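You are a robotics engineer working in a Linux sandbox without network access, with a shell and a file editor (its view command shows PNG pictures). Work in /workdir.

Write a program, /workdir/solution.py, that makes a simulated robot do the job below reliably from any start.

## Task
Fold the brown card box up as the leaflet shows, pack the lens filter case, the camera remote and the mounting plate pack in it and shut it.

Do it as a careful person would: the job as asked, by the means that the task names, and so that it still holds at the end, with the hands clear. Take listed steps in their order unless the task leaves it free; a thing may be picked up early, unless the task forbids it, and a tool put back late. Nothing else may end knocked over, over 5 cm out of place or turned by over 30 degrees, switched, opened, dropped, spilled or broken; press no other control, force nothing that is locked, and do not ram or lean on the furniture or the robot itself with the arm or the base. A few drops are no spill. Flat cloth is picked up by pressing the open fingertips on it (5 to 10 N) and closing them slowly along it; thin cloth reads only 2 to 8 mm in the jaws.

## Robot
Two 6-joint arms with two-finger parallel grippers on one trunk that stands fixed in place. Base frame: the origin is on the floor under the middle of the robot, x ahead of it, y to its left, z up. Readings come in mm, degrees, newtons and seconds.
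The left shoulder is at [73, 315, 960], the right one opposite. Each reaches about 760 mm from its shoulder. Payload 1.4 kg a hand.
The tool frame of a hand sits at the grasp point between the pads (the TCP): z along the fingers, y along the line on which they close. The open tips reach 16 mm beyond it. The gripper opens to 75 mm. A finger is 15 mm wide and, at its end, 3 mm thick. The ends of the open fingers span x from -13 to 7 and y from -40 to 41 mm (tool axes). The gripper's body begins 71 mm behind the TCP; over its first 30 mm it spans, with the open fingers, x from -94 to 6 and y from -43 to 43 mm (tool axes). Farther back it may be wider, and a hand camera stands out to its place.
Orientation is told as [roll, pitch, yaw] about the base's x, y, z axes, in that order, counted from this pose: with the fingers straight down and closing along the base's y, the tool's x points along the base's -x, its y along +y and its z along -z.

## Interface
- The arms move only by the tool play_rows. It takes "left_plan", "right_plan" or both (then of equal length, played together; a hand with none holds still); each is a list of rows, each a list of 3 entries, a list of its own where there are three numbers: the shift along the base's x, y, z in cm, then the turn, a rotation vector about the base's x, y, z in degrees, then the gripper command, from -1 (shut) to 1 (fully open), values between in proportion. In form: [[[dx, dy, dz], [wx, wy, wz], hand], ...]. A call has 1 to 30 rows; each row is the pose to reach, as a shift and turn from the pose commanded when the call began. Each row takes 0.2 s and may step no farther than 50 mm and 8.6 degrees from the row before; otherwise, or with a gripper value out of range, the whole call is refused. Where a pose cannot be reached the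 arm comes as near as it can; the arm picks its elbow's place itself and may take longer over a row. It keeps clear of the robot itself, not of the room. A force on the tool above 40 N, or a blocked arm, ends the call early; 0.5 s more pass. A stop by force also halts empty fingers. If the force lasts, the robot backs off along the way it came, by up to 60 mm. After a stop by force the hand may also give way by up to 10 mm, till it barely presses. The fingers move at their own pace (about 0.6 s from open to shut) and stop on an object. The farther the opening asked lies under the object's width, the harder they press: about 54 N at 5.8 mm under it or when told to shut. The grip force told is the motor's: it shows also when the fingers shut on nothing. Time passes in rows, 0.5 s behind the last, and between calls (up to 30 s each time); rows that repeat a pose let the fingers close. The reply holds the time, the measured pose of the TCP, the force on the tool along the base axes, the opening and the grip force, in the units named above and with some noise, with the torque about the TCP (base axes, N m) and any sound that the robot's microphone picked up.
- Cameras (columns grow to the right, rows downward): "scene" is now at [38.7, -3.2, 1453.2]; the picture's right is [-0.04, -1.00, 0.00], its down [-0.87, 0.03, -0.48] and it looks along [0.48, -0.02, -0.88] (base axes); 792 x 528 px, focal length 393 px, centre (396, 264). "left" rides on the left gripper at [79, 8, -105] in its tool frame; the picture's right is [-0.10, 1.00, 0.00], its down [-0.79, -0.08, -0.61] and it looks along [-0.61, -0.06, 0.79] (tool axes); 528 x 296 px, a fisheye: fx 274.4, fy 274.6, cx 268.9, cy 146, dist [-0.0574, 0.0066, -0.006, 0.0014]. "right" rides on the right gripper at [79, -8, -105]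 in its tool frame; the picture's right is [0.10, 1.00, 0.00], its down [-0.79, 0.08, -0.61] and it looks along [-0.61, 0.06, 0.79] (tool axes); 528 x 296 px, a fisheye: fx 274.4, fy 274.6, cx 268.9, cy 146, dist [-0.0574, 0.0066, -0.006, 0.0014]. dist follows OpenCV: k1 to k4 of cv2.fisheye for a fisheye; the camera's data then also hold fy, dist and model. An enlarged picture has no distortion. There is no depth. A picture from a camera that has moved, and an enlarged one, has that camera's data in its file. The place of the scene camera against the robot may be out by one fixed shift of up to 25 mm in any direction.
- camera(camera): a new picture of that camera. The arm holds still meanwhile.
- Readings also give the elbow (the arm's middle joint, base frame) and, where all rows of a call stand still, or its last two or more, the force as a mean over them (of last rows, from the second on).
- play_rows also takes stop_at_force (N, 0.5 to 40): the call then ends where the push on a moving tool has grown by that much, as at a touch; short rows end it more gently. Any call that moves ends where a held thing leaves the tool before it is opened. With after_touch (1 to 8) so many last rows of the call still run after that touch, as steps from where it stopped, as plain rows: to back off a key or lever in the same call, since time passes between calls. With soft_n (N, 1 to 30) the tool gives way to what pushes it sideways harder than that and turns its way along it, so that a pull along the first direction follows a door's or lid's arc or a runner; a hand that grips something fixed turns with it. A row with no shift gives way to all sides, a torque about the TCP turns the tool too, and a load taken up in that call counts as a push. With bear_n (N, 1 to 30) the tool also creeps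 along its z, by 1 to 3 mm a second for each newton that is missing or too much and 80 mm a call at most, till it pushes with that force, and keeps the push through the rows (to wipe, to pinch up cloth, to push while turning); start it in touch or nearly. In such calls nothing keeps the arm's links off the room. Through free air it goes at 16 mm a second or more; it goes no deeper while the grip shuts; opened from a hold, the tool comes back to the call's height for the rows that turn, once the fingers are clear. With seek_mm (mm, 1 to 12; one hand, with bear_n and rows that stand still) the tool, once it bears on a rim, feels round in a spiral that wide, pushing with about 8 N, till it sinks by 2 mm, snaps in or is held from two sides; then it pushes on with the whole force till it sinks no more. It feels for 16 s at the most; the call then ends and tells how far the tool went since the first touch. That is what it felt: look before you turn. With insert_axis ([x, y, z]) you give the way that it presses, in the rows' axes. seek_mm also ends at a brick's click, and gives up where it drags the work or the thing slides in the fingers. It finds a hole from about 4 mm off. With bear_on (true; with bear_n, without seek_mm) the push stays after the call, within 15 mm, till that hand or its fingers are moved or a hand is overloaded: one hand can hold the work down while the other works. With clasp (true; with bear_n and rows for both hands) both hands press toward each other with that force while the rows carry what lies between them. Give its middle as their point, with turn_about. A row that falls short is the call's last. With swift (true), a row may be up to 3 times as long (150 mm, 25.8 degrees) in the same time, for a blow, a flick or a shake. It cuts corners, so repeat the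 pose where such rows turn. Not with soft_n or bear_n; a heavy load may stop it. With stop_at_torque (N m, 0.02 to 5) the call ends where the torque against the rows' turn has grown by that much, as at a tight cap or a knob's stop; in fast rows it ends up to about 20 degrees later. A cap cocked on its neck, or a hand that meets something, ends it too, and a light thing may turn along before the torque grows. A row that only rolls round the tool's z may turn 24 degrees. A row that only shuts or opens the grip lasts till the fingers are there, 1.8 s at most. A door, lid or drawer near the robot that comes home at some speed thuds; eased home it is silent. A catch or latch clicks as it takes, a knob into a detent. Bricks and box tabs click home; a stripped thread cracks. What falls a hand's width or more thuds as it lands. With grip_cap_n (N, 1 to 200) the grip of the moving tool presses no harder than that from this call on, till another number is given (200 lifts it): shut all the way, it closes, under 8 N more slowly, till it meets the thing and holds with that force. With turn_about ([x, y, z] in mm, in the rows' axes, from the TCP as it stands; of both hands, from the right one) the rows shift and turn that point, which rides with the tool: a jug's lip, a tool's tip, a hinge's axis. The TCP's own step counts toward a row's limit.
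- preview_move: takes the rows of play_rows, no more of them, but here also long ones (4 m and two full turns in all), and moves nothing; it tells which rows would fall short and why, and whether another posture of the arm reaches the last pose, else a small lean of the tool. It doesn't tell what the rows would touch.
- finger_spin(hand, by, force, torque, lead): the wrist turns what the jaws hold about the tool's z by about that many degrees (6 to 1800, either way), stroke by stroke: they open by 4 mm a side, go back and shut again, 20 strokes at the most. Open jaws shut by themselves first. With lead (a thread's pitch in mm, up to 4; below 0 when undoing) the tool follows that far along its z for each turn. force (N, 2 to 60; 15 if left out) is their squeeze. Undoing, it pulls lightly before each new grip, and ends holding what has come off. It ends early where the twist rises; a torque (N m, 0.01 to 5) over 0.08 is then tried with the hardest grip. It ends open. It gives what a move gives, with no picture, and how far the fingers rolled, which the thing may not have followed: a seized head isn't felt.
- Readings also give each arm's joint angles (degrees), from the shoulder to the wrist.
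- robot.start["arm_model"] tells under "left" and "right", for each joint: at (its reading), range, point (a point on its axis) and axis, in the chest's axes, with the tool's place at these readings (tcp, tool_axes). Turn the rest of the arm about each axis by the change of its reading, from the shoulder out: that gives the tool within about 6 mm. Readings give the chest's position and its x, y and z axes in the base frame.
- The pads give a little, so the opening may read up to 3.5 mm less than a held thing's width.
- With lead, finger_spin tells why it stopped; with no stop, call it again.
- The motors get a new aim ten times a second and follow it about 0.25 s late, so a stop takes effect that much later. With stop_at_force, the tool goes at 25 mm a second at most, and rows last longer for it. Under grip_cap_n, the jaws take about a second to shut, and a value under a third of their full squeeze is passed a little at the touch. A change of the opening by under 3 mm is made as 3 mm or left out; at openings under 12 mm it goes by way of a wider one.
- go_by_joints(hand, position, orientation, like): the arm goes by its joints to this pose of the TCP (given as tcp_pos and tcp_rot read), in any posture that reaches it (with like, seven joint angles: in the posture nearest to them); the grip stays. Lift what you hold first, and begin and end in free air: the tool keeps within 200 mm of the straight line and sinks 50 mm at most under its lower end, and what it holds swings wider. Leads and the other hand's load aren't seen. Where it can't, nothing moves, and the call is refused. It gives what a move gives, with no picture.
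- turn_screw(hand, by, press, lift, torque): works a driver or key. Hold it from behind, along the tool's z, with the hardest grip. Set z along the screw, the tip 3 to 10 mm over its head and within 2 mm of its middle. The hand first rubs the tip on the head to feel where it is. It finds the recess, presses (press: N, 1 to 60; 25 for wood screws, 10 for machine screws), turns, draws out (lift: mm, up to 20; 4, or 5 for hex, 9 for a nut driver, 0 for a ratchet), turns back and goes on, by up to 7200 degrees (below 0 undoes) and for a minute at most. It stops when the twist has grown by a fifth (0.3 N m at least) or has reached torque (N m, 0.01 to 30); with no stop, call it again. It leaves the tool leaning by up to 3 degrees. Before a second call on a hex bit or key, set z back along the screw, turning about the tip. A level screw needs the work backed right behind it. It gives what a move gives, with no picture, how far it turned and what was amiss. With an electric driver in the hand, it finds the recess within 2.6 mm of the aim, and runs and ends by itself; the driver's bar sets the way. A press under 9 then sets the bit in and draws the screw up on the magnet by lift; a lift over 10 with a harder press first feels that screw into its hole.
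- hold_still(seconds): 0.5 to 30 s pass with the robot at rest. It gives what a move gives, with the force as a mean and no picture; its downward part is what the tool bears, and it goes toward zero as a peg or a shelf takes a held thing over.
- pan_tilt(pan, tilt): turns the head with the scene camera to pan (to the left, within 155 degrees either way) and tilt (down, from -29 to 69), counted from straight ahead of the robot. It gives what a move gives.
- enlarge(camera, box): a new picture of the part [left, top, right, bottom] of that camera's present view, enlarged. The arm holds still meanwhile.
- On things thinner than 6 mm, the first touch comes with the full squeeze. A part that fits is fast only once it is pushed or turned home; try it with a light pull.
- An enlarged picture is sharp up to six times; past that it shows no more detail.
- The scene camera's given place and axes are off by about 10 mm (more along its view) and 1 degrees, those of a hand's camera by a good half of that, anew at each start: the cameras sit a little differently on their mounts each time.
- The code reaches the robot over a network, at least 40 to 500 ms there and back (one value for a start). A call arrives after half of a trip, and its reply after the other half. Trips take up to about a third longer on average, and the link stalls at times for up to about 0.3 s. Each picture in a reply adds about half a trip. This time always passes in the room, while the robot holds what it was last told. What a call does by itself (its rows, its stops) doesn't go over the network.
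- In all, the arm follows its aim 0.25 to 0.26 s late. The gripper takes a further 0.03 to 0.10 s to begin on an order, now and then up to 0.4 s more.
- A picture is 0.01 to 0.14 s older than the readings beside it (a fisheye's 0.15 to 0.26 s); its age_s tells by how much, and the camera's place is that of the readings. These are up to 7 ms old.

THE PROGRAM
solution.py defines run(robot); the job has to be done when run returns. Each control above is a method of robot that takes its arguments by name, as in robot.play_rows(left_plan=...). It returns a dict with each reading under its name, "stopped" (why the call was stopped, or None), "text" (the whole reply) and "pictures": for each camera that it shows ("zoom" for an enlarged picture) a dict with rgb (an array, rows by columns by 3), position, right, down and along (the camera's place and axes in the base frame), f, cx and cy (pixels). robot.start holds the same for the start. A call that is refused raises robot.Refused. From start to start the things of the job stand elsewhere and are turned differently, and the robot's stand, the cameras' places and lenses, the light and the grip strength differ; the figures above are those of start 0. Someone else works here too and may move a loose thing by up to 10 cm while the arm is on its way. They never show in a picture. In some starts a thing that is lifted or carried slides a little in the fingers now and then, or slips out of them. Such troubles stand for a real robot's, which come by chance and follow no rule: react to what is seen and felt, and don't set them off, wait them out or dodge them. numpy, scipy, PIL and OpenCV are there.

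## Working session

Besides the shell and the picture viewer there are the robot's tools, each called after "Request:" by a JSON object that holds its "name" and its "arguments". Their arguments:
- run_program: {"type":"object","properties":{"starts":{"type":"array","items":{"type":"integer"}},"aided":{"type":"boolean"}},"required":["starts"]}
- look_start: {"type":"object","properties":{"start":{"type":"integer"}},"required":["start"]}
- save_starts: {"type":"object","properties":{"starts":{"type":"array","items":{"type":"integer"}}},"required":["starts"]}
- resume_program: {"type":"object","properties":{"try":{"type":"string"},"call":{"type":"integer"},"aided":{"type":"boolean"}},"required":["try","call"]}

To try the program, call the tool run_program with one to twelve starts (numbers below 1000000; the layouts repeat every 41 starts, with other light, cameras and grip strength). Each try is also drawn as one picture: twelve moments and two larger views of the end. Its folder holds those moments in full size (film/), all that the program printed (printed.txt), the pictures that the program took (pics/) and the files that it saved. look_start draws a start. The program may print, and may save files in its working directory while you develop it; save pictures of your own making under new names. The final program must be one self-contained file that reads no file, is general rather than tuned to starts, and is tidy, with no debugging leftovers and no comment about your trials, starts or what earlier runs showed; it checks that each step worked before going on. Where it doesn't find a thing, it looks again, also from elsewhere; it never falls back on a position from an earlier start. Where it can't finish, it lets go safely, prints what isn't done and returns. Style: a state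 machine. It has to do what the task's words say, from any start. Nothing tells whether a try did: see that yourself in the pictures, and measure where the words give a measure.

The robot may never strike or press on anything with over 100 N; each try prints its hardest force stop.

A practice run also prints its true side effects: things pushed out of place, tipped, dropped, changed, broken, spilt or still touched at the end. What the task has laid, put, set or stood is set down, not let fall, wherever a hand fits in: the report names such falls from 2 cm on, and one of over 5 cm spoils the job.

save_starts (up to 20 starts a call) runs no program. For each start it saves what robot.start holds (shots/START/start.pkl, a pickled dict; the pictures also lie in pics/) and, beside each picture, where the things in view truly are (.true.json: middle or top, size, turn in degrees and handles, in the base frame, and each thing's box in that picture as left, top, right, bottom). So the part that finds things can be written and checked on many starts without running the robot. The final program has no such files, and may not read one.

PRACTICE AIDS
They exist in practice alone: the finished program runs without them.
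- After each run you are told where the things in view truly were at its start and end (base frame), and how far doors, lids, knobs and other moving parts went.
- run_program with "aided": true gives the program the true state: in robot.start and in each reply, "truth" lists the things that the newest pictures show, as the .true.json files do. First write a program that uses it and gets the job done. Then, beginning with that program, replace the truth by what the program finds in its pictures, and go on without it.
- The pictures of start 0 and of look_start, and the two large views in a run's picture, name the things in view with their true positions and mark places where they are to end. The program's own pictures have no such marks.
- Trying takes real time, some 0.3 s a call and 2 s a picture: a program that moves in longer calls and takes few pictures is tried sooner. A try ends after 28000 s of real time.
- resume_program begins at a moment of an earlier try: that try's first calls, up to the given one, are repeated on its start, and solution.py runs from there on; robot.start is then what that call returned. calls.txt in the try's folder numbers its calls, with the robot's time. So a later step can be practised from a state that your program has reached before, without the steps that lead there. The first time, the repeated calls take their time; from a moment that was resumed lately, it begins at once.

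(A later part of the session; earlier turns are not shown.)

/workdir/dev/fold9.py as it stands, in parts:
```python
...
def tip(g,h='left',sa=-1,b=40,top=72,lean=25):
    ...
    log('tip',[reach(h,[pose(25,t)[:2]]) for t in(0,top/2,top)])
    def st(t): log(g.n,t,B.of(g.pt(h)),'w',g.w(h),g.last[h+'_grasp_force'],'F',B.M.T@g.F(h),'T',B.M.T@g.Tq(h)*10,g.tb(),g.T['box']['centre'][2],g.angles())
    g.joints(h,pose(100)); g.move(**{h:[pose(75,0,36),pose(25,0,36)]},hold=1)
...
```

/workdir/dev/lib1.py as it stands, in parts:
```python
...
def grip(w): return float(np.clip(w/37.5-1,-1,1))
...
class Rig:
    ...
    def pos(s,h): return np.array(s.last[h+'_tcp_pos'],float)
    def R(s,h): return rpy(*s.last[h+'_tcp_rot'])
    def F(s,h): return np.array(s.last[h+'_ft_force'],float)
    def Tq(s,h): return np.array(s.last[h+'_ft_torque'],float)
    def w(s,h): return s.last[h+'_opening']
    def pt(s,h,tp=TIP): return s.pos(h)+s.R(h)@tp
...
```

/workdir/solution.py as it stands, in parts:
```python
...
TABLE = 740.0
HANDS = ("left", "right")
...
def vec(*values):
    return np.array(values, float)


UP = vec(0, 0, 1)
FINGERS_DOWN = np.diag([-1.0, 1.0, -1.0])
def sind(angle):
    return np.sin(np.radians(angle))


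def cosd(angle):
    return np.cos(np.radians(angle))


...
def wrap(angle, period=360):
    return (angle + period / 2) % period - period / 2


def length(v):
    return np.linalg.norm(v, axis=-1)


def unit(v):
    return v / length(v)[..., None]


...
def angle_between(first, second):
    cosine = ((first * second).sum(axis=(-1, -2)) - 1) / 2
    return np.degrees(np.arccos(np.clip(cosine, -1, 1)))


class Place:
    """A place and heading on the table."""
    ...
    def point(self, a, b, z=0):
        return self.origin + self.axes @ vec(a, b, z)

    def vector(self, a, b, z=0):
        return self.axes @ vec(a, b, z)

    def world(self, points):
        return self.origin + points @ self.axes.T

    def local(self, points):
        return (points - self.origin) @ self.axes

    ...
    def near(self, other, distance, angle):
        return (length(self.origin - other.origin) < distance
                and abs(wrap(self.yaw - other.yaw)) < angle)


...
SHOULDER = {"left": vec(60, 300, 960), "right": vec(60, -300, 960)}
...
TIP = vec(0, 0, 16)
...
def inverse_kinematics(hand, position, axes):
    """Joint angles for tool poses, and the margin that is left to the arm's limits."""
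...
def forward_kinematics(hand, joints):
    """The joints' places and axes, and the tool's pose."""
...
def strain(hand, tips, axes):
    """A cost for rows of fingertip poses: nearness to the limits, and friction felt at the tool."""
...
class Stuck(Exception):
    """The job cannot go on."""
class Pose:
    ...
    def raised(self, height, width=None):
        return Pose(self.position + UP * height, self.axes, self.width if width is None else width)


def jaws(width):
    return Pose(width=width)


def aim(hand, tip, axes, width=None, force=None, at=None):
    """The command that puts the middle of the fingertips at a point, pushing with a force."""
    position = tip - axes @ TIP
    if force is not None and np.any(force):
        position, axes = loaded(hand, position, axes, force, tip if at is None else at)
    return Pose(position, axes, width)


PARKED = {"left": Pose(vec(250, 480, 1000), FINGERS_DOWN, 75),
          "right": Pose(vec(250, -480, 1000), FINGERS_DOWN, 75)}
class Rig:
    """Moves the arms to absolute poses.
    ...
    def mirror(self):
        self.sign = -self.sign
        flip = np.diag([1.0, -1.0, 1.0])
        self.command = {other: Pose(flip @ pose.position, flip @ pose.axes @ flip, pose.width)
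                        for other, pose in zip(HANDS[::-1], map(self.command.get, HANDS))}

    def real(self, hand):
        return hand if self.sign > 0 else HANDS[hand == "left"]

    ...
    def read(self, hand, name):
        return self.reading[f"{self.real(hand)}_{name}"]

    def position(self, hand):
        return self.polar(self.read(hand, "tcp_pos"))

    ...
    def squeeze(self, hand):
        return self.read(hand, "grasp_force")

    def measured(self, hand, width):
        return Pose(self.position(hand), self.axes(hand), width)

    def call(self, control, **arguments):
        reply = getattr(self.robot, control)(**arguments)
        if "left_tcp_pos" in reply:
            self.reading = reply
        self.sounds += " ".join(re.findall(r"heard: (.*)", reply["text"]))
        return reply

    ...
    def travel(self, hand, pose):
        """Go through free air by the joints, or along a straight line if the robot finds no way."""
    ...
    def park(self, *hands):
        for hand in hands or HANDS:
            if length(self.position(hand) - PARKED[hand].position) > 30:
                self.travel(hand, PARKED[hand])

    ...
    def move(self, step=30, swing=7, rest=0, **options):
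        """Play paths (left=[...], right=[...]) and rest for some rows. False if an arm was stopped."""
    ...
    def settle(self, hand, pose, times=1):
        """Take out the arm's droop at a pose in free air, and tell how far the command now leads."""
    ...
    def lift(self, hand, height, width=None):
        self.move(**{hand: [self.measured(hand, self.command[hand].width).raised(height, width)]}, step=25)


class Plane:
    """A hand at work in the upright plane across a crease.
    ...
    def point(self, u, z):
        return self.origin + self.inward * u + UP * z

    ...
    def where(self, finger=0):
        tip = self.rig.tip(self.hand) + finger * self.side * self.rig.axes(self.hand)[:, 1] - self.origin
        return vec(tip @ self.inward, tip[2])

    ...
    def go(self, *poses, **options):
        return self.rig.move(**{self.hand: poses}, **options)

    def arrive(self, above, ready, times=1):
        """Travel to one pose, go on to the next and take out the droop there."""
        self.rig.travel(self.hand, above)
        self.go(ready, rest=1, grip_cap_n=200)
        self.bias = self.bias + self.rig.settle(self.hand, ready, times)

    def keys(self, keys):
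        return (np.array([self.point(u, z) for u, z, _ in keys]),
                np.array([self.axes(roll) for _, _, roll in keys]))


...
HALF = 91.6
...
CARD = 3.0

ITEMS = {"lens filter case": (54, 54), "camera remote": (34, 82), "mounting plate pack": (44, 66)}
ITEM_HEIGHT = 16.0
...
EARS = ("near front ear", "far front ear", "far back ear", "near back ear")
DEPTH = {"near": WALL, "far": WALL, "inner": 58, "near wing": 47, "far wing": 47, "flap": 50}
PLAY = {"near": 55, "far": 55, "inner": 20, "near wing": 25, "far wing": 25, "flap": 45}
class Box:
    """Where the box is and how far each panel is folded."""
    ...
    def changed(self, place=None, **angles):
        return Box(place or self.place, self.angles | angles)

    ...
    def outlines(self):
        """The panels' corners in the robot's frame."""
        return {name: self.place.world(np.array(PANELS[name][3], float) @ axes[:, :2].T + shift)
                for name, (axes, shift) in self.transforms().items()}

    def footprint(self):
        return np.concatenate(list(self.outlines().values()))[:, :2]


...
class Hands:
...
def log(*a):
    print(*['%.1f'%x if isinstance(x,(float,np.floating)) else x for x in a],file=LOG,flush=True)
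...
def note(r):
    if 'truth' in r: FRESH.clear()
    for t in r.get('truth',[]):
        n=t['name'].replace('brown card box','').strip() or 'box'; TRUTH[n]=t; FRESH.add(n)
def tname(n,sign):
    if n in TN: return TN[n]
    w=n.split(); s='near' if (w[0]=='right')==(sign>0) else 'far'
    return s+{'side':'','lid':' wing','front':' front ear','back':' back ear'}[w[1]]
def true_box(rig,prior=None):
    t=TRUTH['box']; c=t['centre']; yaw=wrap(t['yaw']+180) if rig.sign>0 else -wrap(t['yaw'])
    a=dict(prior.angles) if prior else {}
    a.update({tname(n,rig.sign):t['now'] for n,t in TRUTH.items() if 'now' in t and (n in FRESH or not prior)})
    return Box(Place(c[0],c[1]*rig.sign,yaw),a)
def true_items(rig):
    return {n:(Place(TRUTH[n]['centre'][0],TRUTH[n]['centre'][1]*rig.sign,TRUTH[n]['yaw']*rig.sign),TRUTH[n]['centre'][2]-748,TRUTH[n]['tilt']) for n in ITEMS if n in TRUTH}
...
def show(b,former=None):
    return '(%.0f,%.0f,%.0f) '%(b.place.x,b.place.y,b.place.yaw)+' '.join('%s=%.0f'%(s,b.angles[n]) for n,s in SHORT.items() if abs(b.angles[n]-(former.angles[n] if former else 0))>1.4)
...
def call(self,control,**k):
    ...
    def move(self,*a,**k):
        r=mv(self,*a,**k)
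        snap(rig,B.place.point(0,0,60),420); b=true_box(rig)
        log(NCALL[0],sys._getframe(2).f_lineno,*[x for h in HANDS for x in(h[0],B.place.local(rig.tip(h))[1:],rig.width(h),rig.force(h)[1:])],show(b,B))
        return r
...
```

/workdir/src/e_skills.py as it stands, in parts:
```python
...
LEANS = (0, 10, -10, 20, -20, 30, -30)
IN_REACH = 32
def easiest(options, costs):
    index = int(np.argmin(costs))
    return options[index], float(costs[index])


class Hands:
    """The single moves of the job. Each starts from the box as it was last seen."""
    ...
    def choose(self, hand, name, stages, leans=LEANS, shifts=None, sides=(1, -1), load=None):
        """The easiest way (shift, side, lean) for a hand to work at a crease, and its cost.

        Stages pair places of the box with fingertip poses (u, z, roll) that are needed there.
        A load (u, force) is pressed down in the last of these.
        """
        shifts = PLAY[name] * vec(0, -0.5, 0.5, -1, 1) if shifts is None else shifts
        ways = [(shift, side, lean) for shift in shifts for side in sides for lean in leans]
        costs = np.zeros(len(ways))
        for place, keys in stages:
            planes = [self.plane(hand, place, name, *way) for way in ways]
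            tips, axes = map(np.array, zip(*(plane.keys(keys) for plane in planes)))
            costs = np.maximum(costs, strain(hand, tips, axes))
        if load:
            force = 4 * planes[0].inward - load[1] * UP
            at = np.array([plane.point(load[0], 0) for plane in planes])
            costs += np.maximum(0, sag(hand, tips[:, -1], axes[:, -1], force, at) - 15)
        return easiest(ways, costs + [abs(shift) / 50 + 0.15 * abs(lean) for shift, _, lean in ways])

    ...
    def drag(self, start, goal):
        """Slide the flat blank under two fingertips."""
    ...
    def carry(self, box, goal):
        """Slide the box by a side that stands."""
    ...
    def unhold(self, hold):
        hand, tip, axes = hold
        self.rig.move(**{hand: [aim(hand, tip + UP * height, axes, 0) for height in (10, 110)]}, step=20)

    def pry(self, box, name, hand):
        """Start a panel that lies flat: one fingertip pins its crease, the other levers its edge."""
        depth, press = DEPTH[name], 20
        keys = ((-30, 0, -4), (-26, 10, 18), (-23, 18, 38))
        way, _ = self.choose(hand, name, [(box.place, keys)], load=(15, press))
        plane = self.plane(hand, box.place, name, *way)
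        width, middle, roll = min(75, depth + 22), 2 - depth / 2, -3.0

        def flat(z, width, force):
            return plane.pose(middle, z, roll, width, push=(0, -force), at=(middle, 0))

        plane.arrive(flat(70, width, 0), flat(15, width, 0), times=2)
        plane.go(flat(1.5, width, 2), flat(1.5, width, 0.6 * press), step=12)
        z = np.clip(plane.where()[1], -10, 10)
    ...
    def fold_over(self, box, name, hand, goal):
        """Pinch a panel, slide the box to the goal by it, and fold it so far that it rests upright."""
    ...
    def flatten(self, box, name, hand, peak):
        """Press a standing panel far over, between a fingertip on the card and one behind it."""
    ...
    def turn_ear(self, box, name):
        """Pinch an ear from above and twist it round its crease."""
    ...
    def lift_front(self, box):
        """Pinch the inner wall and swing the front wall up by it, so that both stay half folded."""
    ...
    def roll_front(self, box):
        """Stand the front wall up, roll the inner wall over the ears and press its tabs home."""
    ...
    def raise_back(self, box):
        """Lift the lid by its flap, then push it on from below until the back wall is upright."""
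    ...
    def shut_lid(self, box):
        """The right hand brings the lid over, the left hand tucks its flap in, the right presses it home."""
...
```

```bash
cd /workdir; cat >> src/e_skills.py <<'E'

    def touch(self, spots):
        """Rest both hands' shut fingertips on the flat blank, leaning so that the head sees them."""
        planes = {hand: Plane(self.rig, hand, spots[hand], vec(0, out, 0), out) for hand, out in zip(HANDS, (1, -1))}
        for hand, plane in planes.items():
            plane.lean = easiest(LEANS[:2] + LEANS[3::2], [
                strain(hand, *Plane(self.rig, hand, plane.origin, plane.inward, plane.side, lean).keys(
                    ((0, 0, 42), (0, 60, 42)))) + 0.3 * lean for lean in LEANS[:2] + LEANS[3::2]])[0]
            self.rig.travel(hand, plane.pose(0, 60, 42, 0))

        def both(z, press=0):
            return {hand: [plane.pose(0, z, 42, 0, push=(0, -press))] for hand, plane in planes.items()}

        self.rig.move(**both(18), rest=1, grip_cap_n=200)
        self.rig.move(**both(0, 4), step=8)
        return both(60)

    def grips(self, name, item, obstacles, leans, skews=(0,)):
        """Planes in which a hand can take a thing across its width, each with its cost."""
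        width, depth = ITEMS[name]
        reach = min(75, width + 26) / 2 + 3
        ways = [(quarter + skew, side, lean, 0.25 * abs(skew) + 0.15 * abs(lean))
                for quarter in ((0, 90) if width == depth else (0,))
                for skew in skews for side in (1, -1) for lean in leans]
        result = []
        for hand in HANDS:
            planes = [Plane(self.rig, hand, item.origin, item.vector(cosd(yaw), sind(yaw)), side, lean)
                      for yaw, side, lean, _ in ways]
            tips, axes = map(np.array, zip(*(plane.keys(((0, 2, 0), (0, 80, 0))) for plane in planes)))
            outline = np.array([(x, y * reach, 0) for x in (7, -20) for y in (-1, 1)]
                               + [(x, y, -87) for x in (100, 6, -94) for y in (-43, 43)])
            points = tips[:, :1] + outline @ np.swapaxes(axes[:, 0], -1, -2)
            costs = strain(hand, tips, axes) + [way[-1] for way in ways] + 2 * obstacles(points).max(-1)
            result += zip(planes, costs)
        return sorted(result, key=lambda grip: grip[1])

    def reach_for(self, plane, name):
        width = min(75, ITEMS[name][0] + 26)
        plane.arrive(plane.pose(0, 80, 0, width), plane.pose(0, 45, 0, width))

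    def pick(self, plane, name):
        """Go down round a thing until the fingertips feel the table, and take it."""
        width = min(75, ITEMS[name][0] + 26)
        plane.go(plane.pose(0, 14, 0, width), *[plane.pose(0, 0, 0, width, push=(0, -force)) for force in (2, 6)],
                 step=14)
        floor = plane.where()[1]
        if floor < 11:
            plane.go(plane.pose(0, floor + 2, 0, width), plane.pose(0, floor + 2, 0, 0), rest=5, grip_cap_n=30)
            if self.holds(plane.hand, name):
                plane.bias = plane.bias + UP * floor
                return True
        plane.go(jaws(width), plane.pose(0, 80, 0, width))
        return False

    def holds(self, hand, name):
        return abs(self.rig.width(hand) - ITEMS[name][0] + 1.5) < 5 and self.rig.squeeze(hand) > 5

    def put(self, source, target, name, height):
        """Carry the held thing at a height from one plane's origin to another's and set it down."""
        hand, width = source.hand, ITEMS[name][0] + 9
        target.bias = UP * source.bias[2]
        path = [source.pose(0, 25, 0, 0)]
        for share in np.linspace(0, 1, 6):
            path.append(self.aloft(source, target, share, height))
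        path.append(target.pose(0, min(height, 75), 0, 0))
        for poses in (path[:2], path[2:]):
            for pose in poses:
                if not self.holds(hand, name):
                    return False
            source.go(*poses, rest=1)
        if not self.holds(hand, name):
            return False
        lead = self.rig.settle(hand, path[-1])
        target.bias = target.bias + lead * (1, 1, 0)
        target.go(target.pose(0, 14, 0, 0), step=15)
        target.go(target.pose(0, 1, 0, 0, push=(0, -4)), step=6, rest=1)
        z = target.where()[1] - source.bias[2] + lead[2]
        target.go(target.pose(0, min(z, 20), 0, 0), jaws(width), rest=3)
        target.go(target.pose(0, 85, 0, width), step=20)
        return True

    @staticmethod
    def aloft(source, target, share, height):
        """A pose on the way between two planes, turning the way that the wrist allows."""
        ends = [plane.pose(0, height, 0, 0) for plane in (source, target)]
        low = [plane.pose(0, 60, 0, 0) for plane in (source, target)]
        joints = [inverse_kinematics(source.hand, pose.position, pose.axes)[0] for pose in low]
        axes = forward_kinematics(source.hand, joints[0] + share * (joints[1] - joints[0]))[3]
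        tips = [pose.position + pose.axes @ TIP for pose in ends]
        tip = tips[0] + share * (tips[1] - tips[0])
        across = np.cross(unit((tip - SHOULDER[source.hand]) * (1, 1, 0)), UP)
        for tilt in range(0, 50, 5):
            tilted = Rotation.from_rotvec(across * np.radians(tilt)).as_matrix() @ axes
            if inverse_kinematics(source.hand, tip - tilted @ TIP, tilted)[1] > 6:
                break
        return aim(source.hand, tip, tilted, 0)

    def rake(self, name, item, hand):
        """Draw a thing that lies out of the jaws' reach towards the shoulder, by its far edge."""
        inward = unit((SHOULDER[hand] - item.origin) * (1, 1, 0))
        far = abs(item.local(item.origin + inward)[:2]) @ ITEMS[name] / 2
        options = [(Plane(self.rig, hand, item.origin, inward, side), roll) for side in (1, -1) for roll in (35, 42, 50, 58)]
        (plane, roll), _ = easiest(options, [
            strain(hand, *plane.keys(((-far / 2, 16, roll), (-far / 2, 50, roll), (120, 16, roll)))) + 0.2 * roll
            for plane, roll in options])
        plane.arrive(plane.pose(0, 70, roll, 0), plane.pose(0, 36, roll, 0))
        plane.go(plane.pose(0, ITEM_HEIGHT, roll, 0, push=(0, -3)), step=8)
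        plane.go(plane.pose(120, ITEM_HEIGHT, roll, 0, push=(1, -3)), step=12)
        plane.go(plane.pose(120, 80, roll, 0))
E
python3 - <<'E'
s=open('/workdir/src/e_skills.py').read()
s=s.replace('''        for poses in (path[:2], path[2:]):
            for pose in poses:
                if not self.holds(hand, name):
                    return False
            source.go(*poses, rest=1)
        if not self.holds(hand, name):
            return False
''','''        for poses in (path[:2], path[2:]):
            source.go(*poses, rest=1)
            if not self.holds(hand, name):
                return False
''')
s=s.replace('''    def pry(self, box, name, hand):''','''    def pry(self, box, name, hand, table_edge):''')
s=s.replace('''        way, _ = self.choose(hand, name, [(box.place, keys)], load=(15, press))
''','''        shifts = PLAY[name] * vec(0, -0.5, 0.5, -1, 1)
        room = np.array([self.plane(hand, box.place, name, shift).point(-depth - 10, 0)[0] for shift in shifts])
        shifts = shifts[room >= min(table_edge + 12, room.max())]
        way, _ = self.choose(hand, name, [(box.place, keys)], shifts=shifts, load=(15, press))
''')
open('/workdir/src/e_skills.py','w').write(s)
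E
cat > src/f_job.py <<'E'


# ---------------------------------------------------------------------------------------------
# The job
# ---------------------------------------------------------------------------------------------

STARTED = 13
IN_BOX = {"lens filter case": (-50, 0), "camera remote": (26, 30), "mounting plate pack": (22, -28)}


def corners(name, item):
    width, depth = ITEMS[name]
    return item.world(np.array([(a * width, b * depth, 0) for a, b in ((1, 1), (1, -1), (-1, -1), (-1, 1))]) / 2)


def outside(points, outline):
    """How far points lie outside the convex hull of an outline; negative within it."""
    hull = cv2.convexHull(np.float32(outline[:, :2]))
    flat = np.reshape(points[..., :2], (-1, 2))
    return -np.reshape([cv2.pointPolygonTest(hull, tuple(point), True) for point in flat], points.shape[:-1])


class Job:
    """A state machine: each state looks, acts on what it sees and names the state that follows."""

    def __init__(self, robot):
        self.rig = Rig(robot)
        self.hands = Hands(self.rig)
        self.eyes = Eyes(self.rig)
        self.box = None
        self.places = {}
        self.state = "survey"
        self.states = {
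            "survey": (self.survey, "find the blank"),
            "sides": (self.fold_sides, "fold the sides up"),
            "ears": (self.fold_ears, "turn the ears in"),
            "front": (self.fold_front, "roll the front wall in"),
            "lid panels": (self.fold_lid_panels, "fold the lid's wings and flap"),
            "back": (self.fold_back, "raise the back wall"),
            "pack": (self.pack, "pack the things"),
            "shut": (self.shut, "shut the box"),
        }

    def run(self):
        try:
            while self.state != "done":
                self.state = self.states[self.state][0]()
            print("The box is folded, packed and shut.")
        except (Stuck, self.rig.robot.Refused) as trouble:
            self.let_go()
            names = list(self.states)
            left = [self.states[name][1] for name in names[names.index(self.state):]]
            print(f"Stopped: {trouble}. Not done: {'; '.join(left)}.")

    def let_go(self):
        try:
            for hand in HANDS:
                if length(self.rig.position(hand) - PARKED[hand].position) > 30:
                    self.rig.move(**{hand: [self.rig.measured(hand, min(75, self.rig.width(hand) + 15))]}, rest=2)
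                    self.rig.lift(hand, 80)
            self.rig.park()
        except self.rig.robot.Refused:
            pass

    def look(self, place=None, **expected):
        """See the box anew. Angles that the last move should have changed are given as ranges."""
        self.rig.park()
        self.box = self.eyes.box(self.box, place, expected)
        return self.box

    def survey(self):
        self.rig.park()
        self.box = self.eyes.survey()
        for spots in (((-50, 70), (-50, -220)), ((40, 120), (40, -170))):
            away = self.hands.touch({hand: self.box.place.point(*spot) for hand, spot in zip(HANDS, spots)})
            self.eyes.note_fingertips()
            self.rig.move(**away)
        self.rig.park()
        self.box = self.eyes.calibrate(self.box)
        edge = self.eyes.table_edge
        self.places = {
            "near": Place(max(395, edge + 182), 140, 10),
            "far": Place(np.clip(edge + 180, 370, 410), 140, 10),
            "tray": Place(np.clip(edge + 180, 390, 410), 140, 10),
            "near wing": Place(max(450, edge + 215), 50, -13),
            "lid": Place(np.clip(edge + 125, 450, 460), 50, -13),
            "back": Place(np.clip(edge + 100, 420, 435), 130, 0),
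        }
        return "sides"

    def bring(self, goal, tolerance=(14, 3.5)):
        """Move the box to a place on the table, after taking loose things out of its way."""
        self.clear_way(goal)
        for _ in range(5):
            if self.box.place.near(goal, *tolerance):
                return
            if max(self.box.angles["near"], self.box.angles["far"]) > 60:
                self.hands.carry(self.box, goal)
            else:
                self.hands.drag(self.box.place, goal)
            self.look(goal)
        if not self.box.place.near(goal, 30, 8):
            raise Stuck("the box does not slide to its place")

    def swept(self, *places):
        return np.concatenate([self.box.changed(place).footprint() for place in (self.box.place,) + places])

    def clear_way(self, *goals):
        for _ in range(8):
            items = self.eyes.items(self.box)
            swept = self.swept(*goals)
            blocking = [name for name, item in items.items() if outside(corners(name, item), swept).min() < 22]
            if not blocking:
                return
            self.set_aside(blocking[0], items)
        raise Stuck("a thing stays in the box's way")

    def obstacles(self, name, items):
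        """A function that tells how deep points of a hand would reach into things other than this one."""
        solids = [(corners(other, item), ITEM_HEIGHT) for other, item in items.items() if other != name]
        solids += [(outline, outline[:, 2].max() - TABLE) for outline in self.box.outlines().values()]

        def depth(points):
            height = points[..., 2] - TABLE
            result = np.where(height > 30, 15 - self.eyes.leaflet_distance(points), 0)
            for outline, top in solids:
                low = height < top + 5
                if low.any():
                    result[low] = np.maximum(result[low], 6 - outside(points[low], outline))
            return np.clip(result, 0, 12)
        return depth

    def take(self, plane, name, item):
        self.hands.reach_for(plane, name)
        if self.eyes.still_there(name, item, plane.hand) and self.hands.pick(plane, name):
            return True
        self.rig.lift(plane.hand, 40)
        return False

    def set_aside(self, name, items):
        """Move a thing to a free spot beside the work, within easy reach."""
        item = items[name]
        leans = (0, 10, -10, 20, -20, 30, 38, 44)
        plane, cost = self.hands.grips(name, item, self.obstacles(name, items), leans, (0, 12, -12, 24, -24))[0]
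        if cost > IN_REACH + 12:
            self.hands.rake(name, item, min(HANDS, key=lambda hand: length(SHOULDER[hand] - item.origin)))
        elif self.take(plane, name, item):
            spot = self.free_spot(name, items, plane)
            target = Plane(self.rig, plane.hand, spot, plane.inward, plane.side, plane.lean)
            self.hands.put(plane, target, name, 30)
        self.look()

    def free_spot(self, name, items, plane):
        x, y = np.meshgrid(np.arange(260, 600, 15.0), np.arange(-600, 601, 15.0))
        spots = np.stack([x, y, 0 * x + TABLE], axis=-1).reshape(-1, 3)
        spots = spots[abs(length((spots - SHOULDER[plane.hand])[:, :2]) - 370) < 130]
        names = list(self.places)
        ahead = [self.places[name] for name in names[{"sides": 0, "ears": 2, "front": 2}.get(self.state, 3):]]
        short = np.maximum(0, 85 - outside(spots, self.swept(*(ahead if self.state != "pack" else ()))))
        short += np.maximum(0, 65 - self.eyes.table_room(spots))
        for other, item in items.items():
            if other != name:
                short += np.maximum(0, 105 - length(spots - item.origin))
        axes = np.broadcast_to(plane.axes(0), (len(spots), 1, 3, 3))
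        costs = short + strain(plane.hand, spots[:, None] + 30 * UP, axes) + 0.02 * length(spots - plane.origin)
        return easiest(spots, costs)[0]

    def stand_up(self, name, hand, start, finish, least):
        """Pry a panel off the table at one place, and fold it at another until it rests upright."""
        for _ in range(9):
            angle = self.box.angles[name]
            if angle >= least:
                return
            if angle < STARTED:
                self.bring(start)
                self.hands.pry(self.box, name, hand, self.eyes.table_edge)
                self.look(**{name: (0, 45)})
            else:
                self.clear_way(finish)
                folded = self.hands.fold_over(self.box, name, hand, finish)
                self.look(finish if folded else None, **{name: (0, 100)})
        if self.box.angles[name] < least - 5:
            raise Stuck(f"the {name} panel does not stay up")

    def fold_sides(self):
        places = self.places
        if self.box.place.x < 400:
            self.stand_up("far", "left", places["far"], places["far"], 76)
        self.stand_up("near", "left", places["near"], places["tray"], 76)
        self.stand_up("far", "left", places["far"], places["tray"], 76)
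        return "ears"

    def fold_ears(self):
        self.bring(self.places["tray"])
        for _ in range(3):
            ears = [name for name in EARS if self.box.angles[name] < 72]
            if not ears:
                return "front"
            hold = self.hands.hold("right", self.box.place, -30 if self.eyes.table_edge < 300 else 0, -290, 10)
            for name in ears:
                self.hands.turn_ear(self.box, name)
            self.hands.unhold(hold)
            self.look(**dict.fromkeys(ears, (0, 110)), near=(60, 100), far=(60, 100))
        raise Stuck("an ear does not stay in")

    def fold_front(self):
        for _ in range(10):
            angles = self.box.angles
            self.bring(self.places["tray"], (20, 4))
            if angles["front"] > 28:
                if self.hands.roll_front(self.box):
                    self.box = self.box.changed(front=90, top=83, inner=97, near=90, far=90)
                    self.look()
                    return "lid panels"
                self.look(front=(20, 100), top=(0, 95), inner=(0, 125))
            elif angles["inner"] + angles["top"] < STARTED:
                self.hands.pry(self.box, "inner", "left", self.eyes.table_edge)
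                self.look(inner=(0, 45))
            else:
                self.hands.lift_front(self.box)
                self.look(front=(0, 70), inner=(0, 70))
        raise Stuck("the front wall's tabs do not click in")

    def fold_lid_panels(self):
        places = self.places
        for name, start in (("near wing", places["near wing"]), ("far wing", places["lid"])):
            self.stand_up(name, "right", start, places["lid"], 65)
            for peak in (158, 163, 168):
                if self.box.angles[name] >= 90:
                    break
                self.hands.flatten(self.box, name, "right", peak)
                self.look(**{name: (60, 110)})
        self.stand_up("flap", "right", places["lid"], places["lid"], 73)
        return "back"

    def fold_back(self):
        self.bring(self.places["back"])
        for _ in range(3):
            self.hands.raise_back(self.box)
            self.look(back=(0, 60), lid=(0, 30))
            if self.box.angles["back"] > 22:
                return "pack"
        raise Stuck("the back wall does not rise")

    def pack(self):
        for _ in range(14):
            items = self.eyes.items(self.box, everything=True)
            loose = [name for name, item in items.items() if abs(self.box.place.local(item.origin)[:2]).max() > HALF]
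            if not loose:
                return "shut"
            self.pack_one(loose[0], items)
        raise Stuck("a thing does not get into the box")

    def pack_one(self, name, items):
        item, place = items[name], self.box.place
        options = []
        for plane, cost in self.hands.grips(name, item, self.obstacles(name, items), (0, 10, 20)):
            target = Plane(self.rig, plane.hand, place.point(*IN_BOX[name], CARD), place.vector(0, 1), 1, plane.lean)
            options.append((max(cost, strain(plane.hand, *target.keys(((0, 0, 0), (0, 85, 0))))), plane, target))
        cost, plane, target = min(options, key=lambda option: option[0])
        if cost > IN_REACH:
            self.set_aside(name, items)
            return
        if self.take(plane, name, item):
            beyond_lid = place.local(item.origin)[1] < -HALF
            lid_top = max(outline[:, 2].max() for outline in self.box.outlines().values()) - TABLE
            self.hands.put(plane, target, name, lid_top + 30 if beyond_lid else 80)
            self.rig.move(**{plane.hand: [self.hands.aloft(target, target, 0, lid_top + 30 if beyond_lid else 100)
                                          .raised(0, self.rig.command[plane.hand].width)]})
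        self.look()

    def shut(self):
        self.hands.shut_lid(self.box)
        self.look(back=(20, 95), lid=(0, 98), flap=(30, 120))
        if self.box.angles["lid"] > 85 and self.box.angles["flap"] > 80:
            return "done"
        raise Stuck("the lid is not shut")


def run(robot):
    Job(robot).run()
E
cat > dev/truth_eyes.py <<'E'


class Eyes:
    def __init__(s,rig): s.rig=rig; s.k=0
    def zoom(s,pts,margin,tag,**info):
        p=s.scene; d=pts*(1,s.rig.sign,1)-p['position']; z=d@p['along']; u,v=p['cx']+p['f']*d@p['right']/z,p['cy']+p['f']*d@p['down']/z
        m=margin*p['f']/z.mean(); w=max(np.ptp(u)+2*m,1.5*(np.ptp(v)+2*m))/2; cu,cv=(u.max()+u.min())/2,(v.max()+v.min())/2
        r=s.rig.call('enlarge',camera='scene',box=[int(cu-w),int(cv-w/1.5),int(cu+w),int(cv+w/1.5)]); s.keep(tag,r['pictures']['zoom'],**info)
    def keep(s,tag,p,**info):
        DATA.append(dict(tag=tag,n=NCALL[0],cx=p['cx'],sign=s.rig.sign,truth=dict(TRUTH),fresh=set(FRESH),**info)); pickle.dump(DATA,open('data.pkl','wb'))
    def survey(s):
        rig=s.rig; note(rig.robot.start); rig.call('pan_tilt',pan=0,tilt=55); s.scene=rig.call('camera',camera='scene')['pictures']['scene']; s.keep('scene',s.scene)
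        if abs(TRUTH['box']['yaw'])<90: rig.mirror()
        for y in(1,-1): s.zoom(np.array([(x,y*v,TABLE) for x in(190,800) for v in(0,640)]),0,'half')
        B=true_box(rig); s.zoom(np.concatenate(list(B.outlines().values())),40,'flat'); s.table_edge=B.footprint()[:,0].min()-10
        log('survey',show(B),'edge',s.table_edge); return B
    def note_fingertips(s):
        for h in HANDS: s.zoom(s.rig.tip(h)[None],55,'tip',hand=h,tip=s.rig.tip(h),axes=s.rig.axes(h))
        log('tips',[s.rig.tip(h)[2]-743 for h in HANDS])
    def calibrate(s,B): return s.box(B,None,{})
    def box(s,B,place,expected):
        pts=np.concatenate([o for p in(B.place,place or B.place) for k in(0,1) for o in B.changed(p,**{n:v[k] for n,v in expected.items()}).outlines().values()])
        s.zoom(pts,35,'box'); b=true_box(s.rig,B)
        DATA[-1].update(prior=(B.place.x,B.place.y,B.place.yaw,dict(B.angles)),goal=place and (place.x,place.y,place.yaw),expected=expected,now=(b.place.x,b.place.y,b.place.yaw,dict(b.angles))); pickle.dump(DATA,open('data.pkl','wb'))
        log('   ',NCALL[0],show(b,B),*(['tilt',TRUTH['box']['tilt']] if TRUTH['box']['tilt'] else []),*['?'+n for n in expected if n not in [tname(x,s.rig.sign) for x in FRESH if 'now' in TRUTH[x]]]); return b
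    def items(s,box,everything=False):
        if everything or s.k==0 or s.k==NCALL[0]-1 or any(n not in FRESH for n in ITEMS):
            p=s.rig.call('camera',camera='scene')['pictures']['scene']; s.keep('items',p)
        s.k=1; T=true_items(s.rig); now={n:np.round([p.x,p.y,z,t]).astype(int).tolist() for n,(p,z,t) in T.items()}
        for n in now:
            if now[n]!=getattr(s,'was',{}).get(n): log('   ',n,now[n],*([np.round(box.place.local(T[n][0].origin)[:2]),int(wrap(T[n][0].yaw-box.place.yaw,90))] if everything else []))
        s.was=now; return {n:v[0] for n,v in T.items()}
    def still_there(s,name,item,hand):
        r=s.rig.call('camera',camera=s.rig.real(hand)); s.keep('hover',r['pictures'][s.rig.real(hand)],name=name,hand=hand,tip=s.rig.tip(hand),axes=s.rig.axes(hand))
        d=length(true_items(s.rig)[name][0].origin-item.origin)
        if d>8: log('   moved',name,d)
        return d<=8
    def leaflet_distance(s,p): return 100+0*p[...,0]
    def table_room(s,p): return np.minimum(p[...,0]-s.table_edge,545-abs(p[...,1]))
_run=run
def run(robot):
    try: _run(robot)
    except Exception:
        import traceback; log(traceback.format_exc()); raise
    log('end',NCALL[0])
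E
cat > /tmp/chk.py <<'E'
import sys; sys.path.insert(0,'/workdir'); import os; os.chdir('/tmp')
from solution import *
for out in(1,-1): print(Plane(None,'left',vec(400,0,740),vec(0,out,0),out).axes(42).round(2).T)
print(Plane(None,'left',vec(400,0,740),vec(0,1,0),1).axes(0).round(2).T)
E
tools/mk dev/truth_eyes.py; python3 /tmp/chk.py
```

```text
[[-1.   0.   0. ]
 [ 0.   0.7 -0.7]
 [-0.  -0.7 -0.7]]
[[-1.  -0.   0. ]
 [ 0.   0.7  0.7]
 [-0.   0.7 -0.7]]
[[-1.  0.  0.]
 [ 0.  1. -0.]
 [-0. -0. -1.]]
```

```bash
cd /workdir; cat > tools/mock.py <<'E'
"""dry run of all skills on an ideal robot: finds Python errors and poses out of reach"""
import sys,os; sys.path.insert(0,'/workdir'); os.chdir('/tmp')
import solution as S; from solution import *
class Mock:
    class Refused(Exception): pass
    def __init__(s):
        s.p={h:PARKED[h].position.copy() for h in HANDS}; s.R={h:FINGERS_DOWN for h in HANDS}; s.w={h:75 for h in HANDS}; s.stop=3; s.t=0; s.worst=99; s.start=s.reply()
    def reply(s):
        r={'text':'heard: click','stopped':None}
        for h in HANDS: r.update({h+'_tcp_pos':s.p[h],h+'_tcp_rot':Rotation.from_matrix(s.R[h]@FINGERS_DOWN).as_euler('xyz',degrees=True),h+'_opening':max(s.w[h],s.stop),h+'_grasp_force':20*(s.w[h]<s.stop),h+'_ft_force':[0,0,10],h+'_ft_torque':[0,0,0]})
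        return r
    def chk(s,h,p,R): s.worst=min(s.worst,inverse_kinematics(h,p,R)[1])
    def play_rows(s,**k):
        for h in HANDS:
            if h+'_plan' in k:
                a=np.zeros(3); A=np.eye(3)
                for d,w,g in k[h+'_plan']:
                    W=Rotation.from_rotvec(w,degrees=True).as_matrix(); assert length(np.array(d)-a)<=5 and angle_between(W,A)<=8.6; a=np.array(d); A=W; s.chk(h,s.p[h]+a*10,W@s.R[h])
                s.p[h]=s.p[h]+a*10; s.R[h]=A@s.R[h]; s.w[h]=(g+1)*37.5; n=len(k[h+'_plan'])
        s.t+=n*.2+.6; return s.reply()
    def go_by_joints(s,hand,position,orientation):
        s.p[hand]=np.array(position); s.R[hand]=Rotation.from_euler('xyz',orientation,degrees=True).as_matrix()@FINGERS_DOWN; s.chk(hand,s.p[hand],s.R[hand]); s.t+=1.7; return s.reply()
    def hold_still(s,seconds): s.t+=seconds; return s.reply()
S.log=lambda *a:None
for edge in map(int,sys.argv[1:]):
    m=Mock(); J=Job(m); H=J.hands; J.eyes.table_edge=edge; P=work_places(edge); out=[]
    def T(n,f):
        m.worst=99; t=m.t; f(); out.append('%s %.0f/%.0fs'%(n,m.worst,m.t-t)); J.rig.park()
    B=lambda p,**a:Box(P[p],{k.replace('_',' '):v for k,v in a.items()}); up=dict(near=80,far=80)
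    T('touch',lambda:H.touch({'left':P['near'].point(40,120),'right':P['near'].point(40,-170)}))
    T('drag',lambda:H.drag(Place(edge+200,0,-20),P['near']))
    T('pryn',lambda:H.pry(B('near'),'near','left',edge)); T('overn',lambda:H.fold_over(B('near',near=17),'near','left',P['tray']))
    T('pryf',lambda:H.pry(B('far'),'far','left',edge)); T('overf',lambda:H.fold_over(B('far',far=17),'far','left',P['tray']))
    for e in EARS: T(e,lambda:H.turn_ear(B('tray',**up),e))
    T('pryi',lambda:H.pry(B('tray'),'inner','left',edge)); T('lift',lambda:H.lift_front(B('tray',inner=17))); T('roll',lambda:H.roll_front(B('tray')))
    T('carry',lambda:H.carry(B('tray',**up),P['near wing']))
    for n,p in(('near wing','near wing'),('far wing','lid'),('flap','lid')):
        T('pry '+n,lambda:H.pry(B(p),n,'right',edge)); T('over',lambda:H.fold_over(B(p,**{n:17}),n,'right',P['lid']))
        if n!='flap': T('flat',lambda:H.flatten(B('lid',**{n:80}),n,'right',158))
    T('carry',lambda:H.carry(B('lid',**up),P['back'])); T('back',lambda:H.raise_back(B('back',flap=80)))
    J.box=B('back',back=35,lid=10,flap=80,near_wing=92,far_wing=92,front=90,top=83,inner=97,**up); J.places=P; J.state='pack'; J.look=lambda *a,**k:None; J.eyes.still_there=lambda *a:True
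    J.eyes.leaflet_distance=lambda p:100+0*p[...,0]; J.eyes.table_room=lambda p:np.minimum(p[...,0]-edge,545-abs(p[...,1]))
    for n,p in(('lens filter case',Place(430,440,20)),('mounting plate pack',Place(450,-430,70)),('camera remote',Place(730,440,-5))):
        m.stop=ITEMS[n][0]-1; T(n[:5],lambda:J.pack_one(n,{n:p}))
    m.stop=3; T('shut',lambda:H.shut_lid(J.box)); print(edge,'; '.join(out))
E
python3 - <<'E'
s=open('/workdir/src/f_job.py').read()
a=s.index("        edge = self.eyes.table_edge\n"); b=s.index('        return "sides"')
s=s[:a]+"        self.places = work_places(self.eyes.table_edge)\n"+s[b:]
s=s.replace('''def corners(name''','''def work_places(edge):
    """Where the arms can do each part of the job, on a table whose near edge is at this x."""
    return {
        "near": Place(max(395, edge + 182), 140, 10),
        "far": Place(np.clip(edge + 180, 370, 410), 140, 10),
        "tray": Place(np.clip(edge + 180, 390, 410), 140, 10),
        "near wing": Place(max(450, edge + 215), 50, -13),
        "lid": Place(np.clip(edge + 125, 450, 460), 50, -13),
        "back": Place(np.clip(edge + 100, 420, 435), 130, 0),
    }


def corners(name''')
open('/workdir/src/f_job.py','w').write(s)
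E
tools/mk dev/truth_eyes.py; time python3 tools/mock.py 180 260 340
```

```text
180 touch 34/6s; drag 33/12s; pryn 35/10s; overn 7/22s; pryf 18/10s; overf 10/21s; near front ear 26/19s; far front ear 22/19s; far back ear 10/19s; near back ear 15/19s; pryi 44/10s; lift 24/25s; roll 14/35s; carry 46/7s; pry near wing 38/9s; over 12/19s; flat 24/16s; pry far wing 17/11s; over 13/19s; flat 22/17s; pry flap 44/9s; over 25/19s; carry 46/7s; back 15/35s; lens  34/19s; mount 43/16s; camer 31/9s; shut 20/41s
260 touch 26/6s; drag 24/13s; pryn 33/10s; overn 8/22s; pryf 16/11s; overf 3/20s; near front ear 30/19s; far front ear 18/19s; far back ear 9/19s; near back ear 14/19s; pryi 42/10s; lift 23/25s; roll 13/35s; carry 45/7s; pry near wing 33/10s; over 12/21s; flat 24/16s; pry far wing 17/11s; over 13/19s; flat 22/17s; pry flap 44/9s; over 25/19s; carry 46/7s; back 15/35s; lens  34/19s; mount 43/16s; camer 31/9s; shut 20/41s
340 touch 45/7s; drag 17/13s; pryn 12/11s; overn 8/22s; pryf 16/11s; overf 3/20s; near front ear 30/19s; far front ear 18/19s; far back ear 9/19s; near back ear 14/19s; pryi 42/10s; lift 23/25s; roll 13/35s; carry 38/9s; pry near wing 7/11s; over 8/22s; flat 22/16s; pry far wing 22/11s; over 10/19s; flat 22/17s; pry flap 43/10s; over 25/19s; carry 46/7s; back 16/35s; lens  33/19s; mount 43/16s; camer 31/9s; shut 19/41s
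real	0m4.398s
user	0m4.501s
sys	0m0.057s
```

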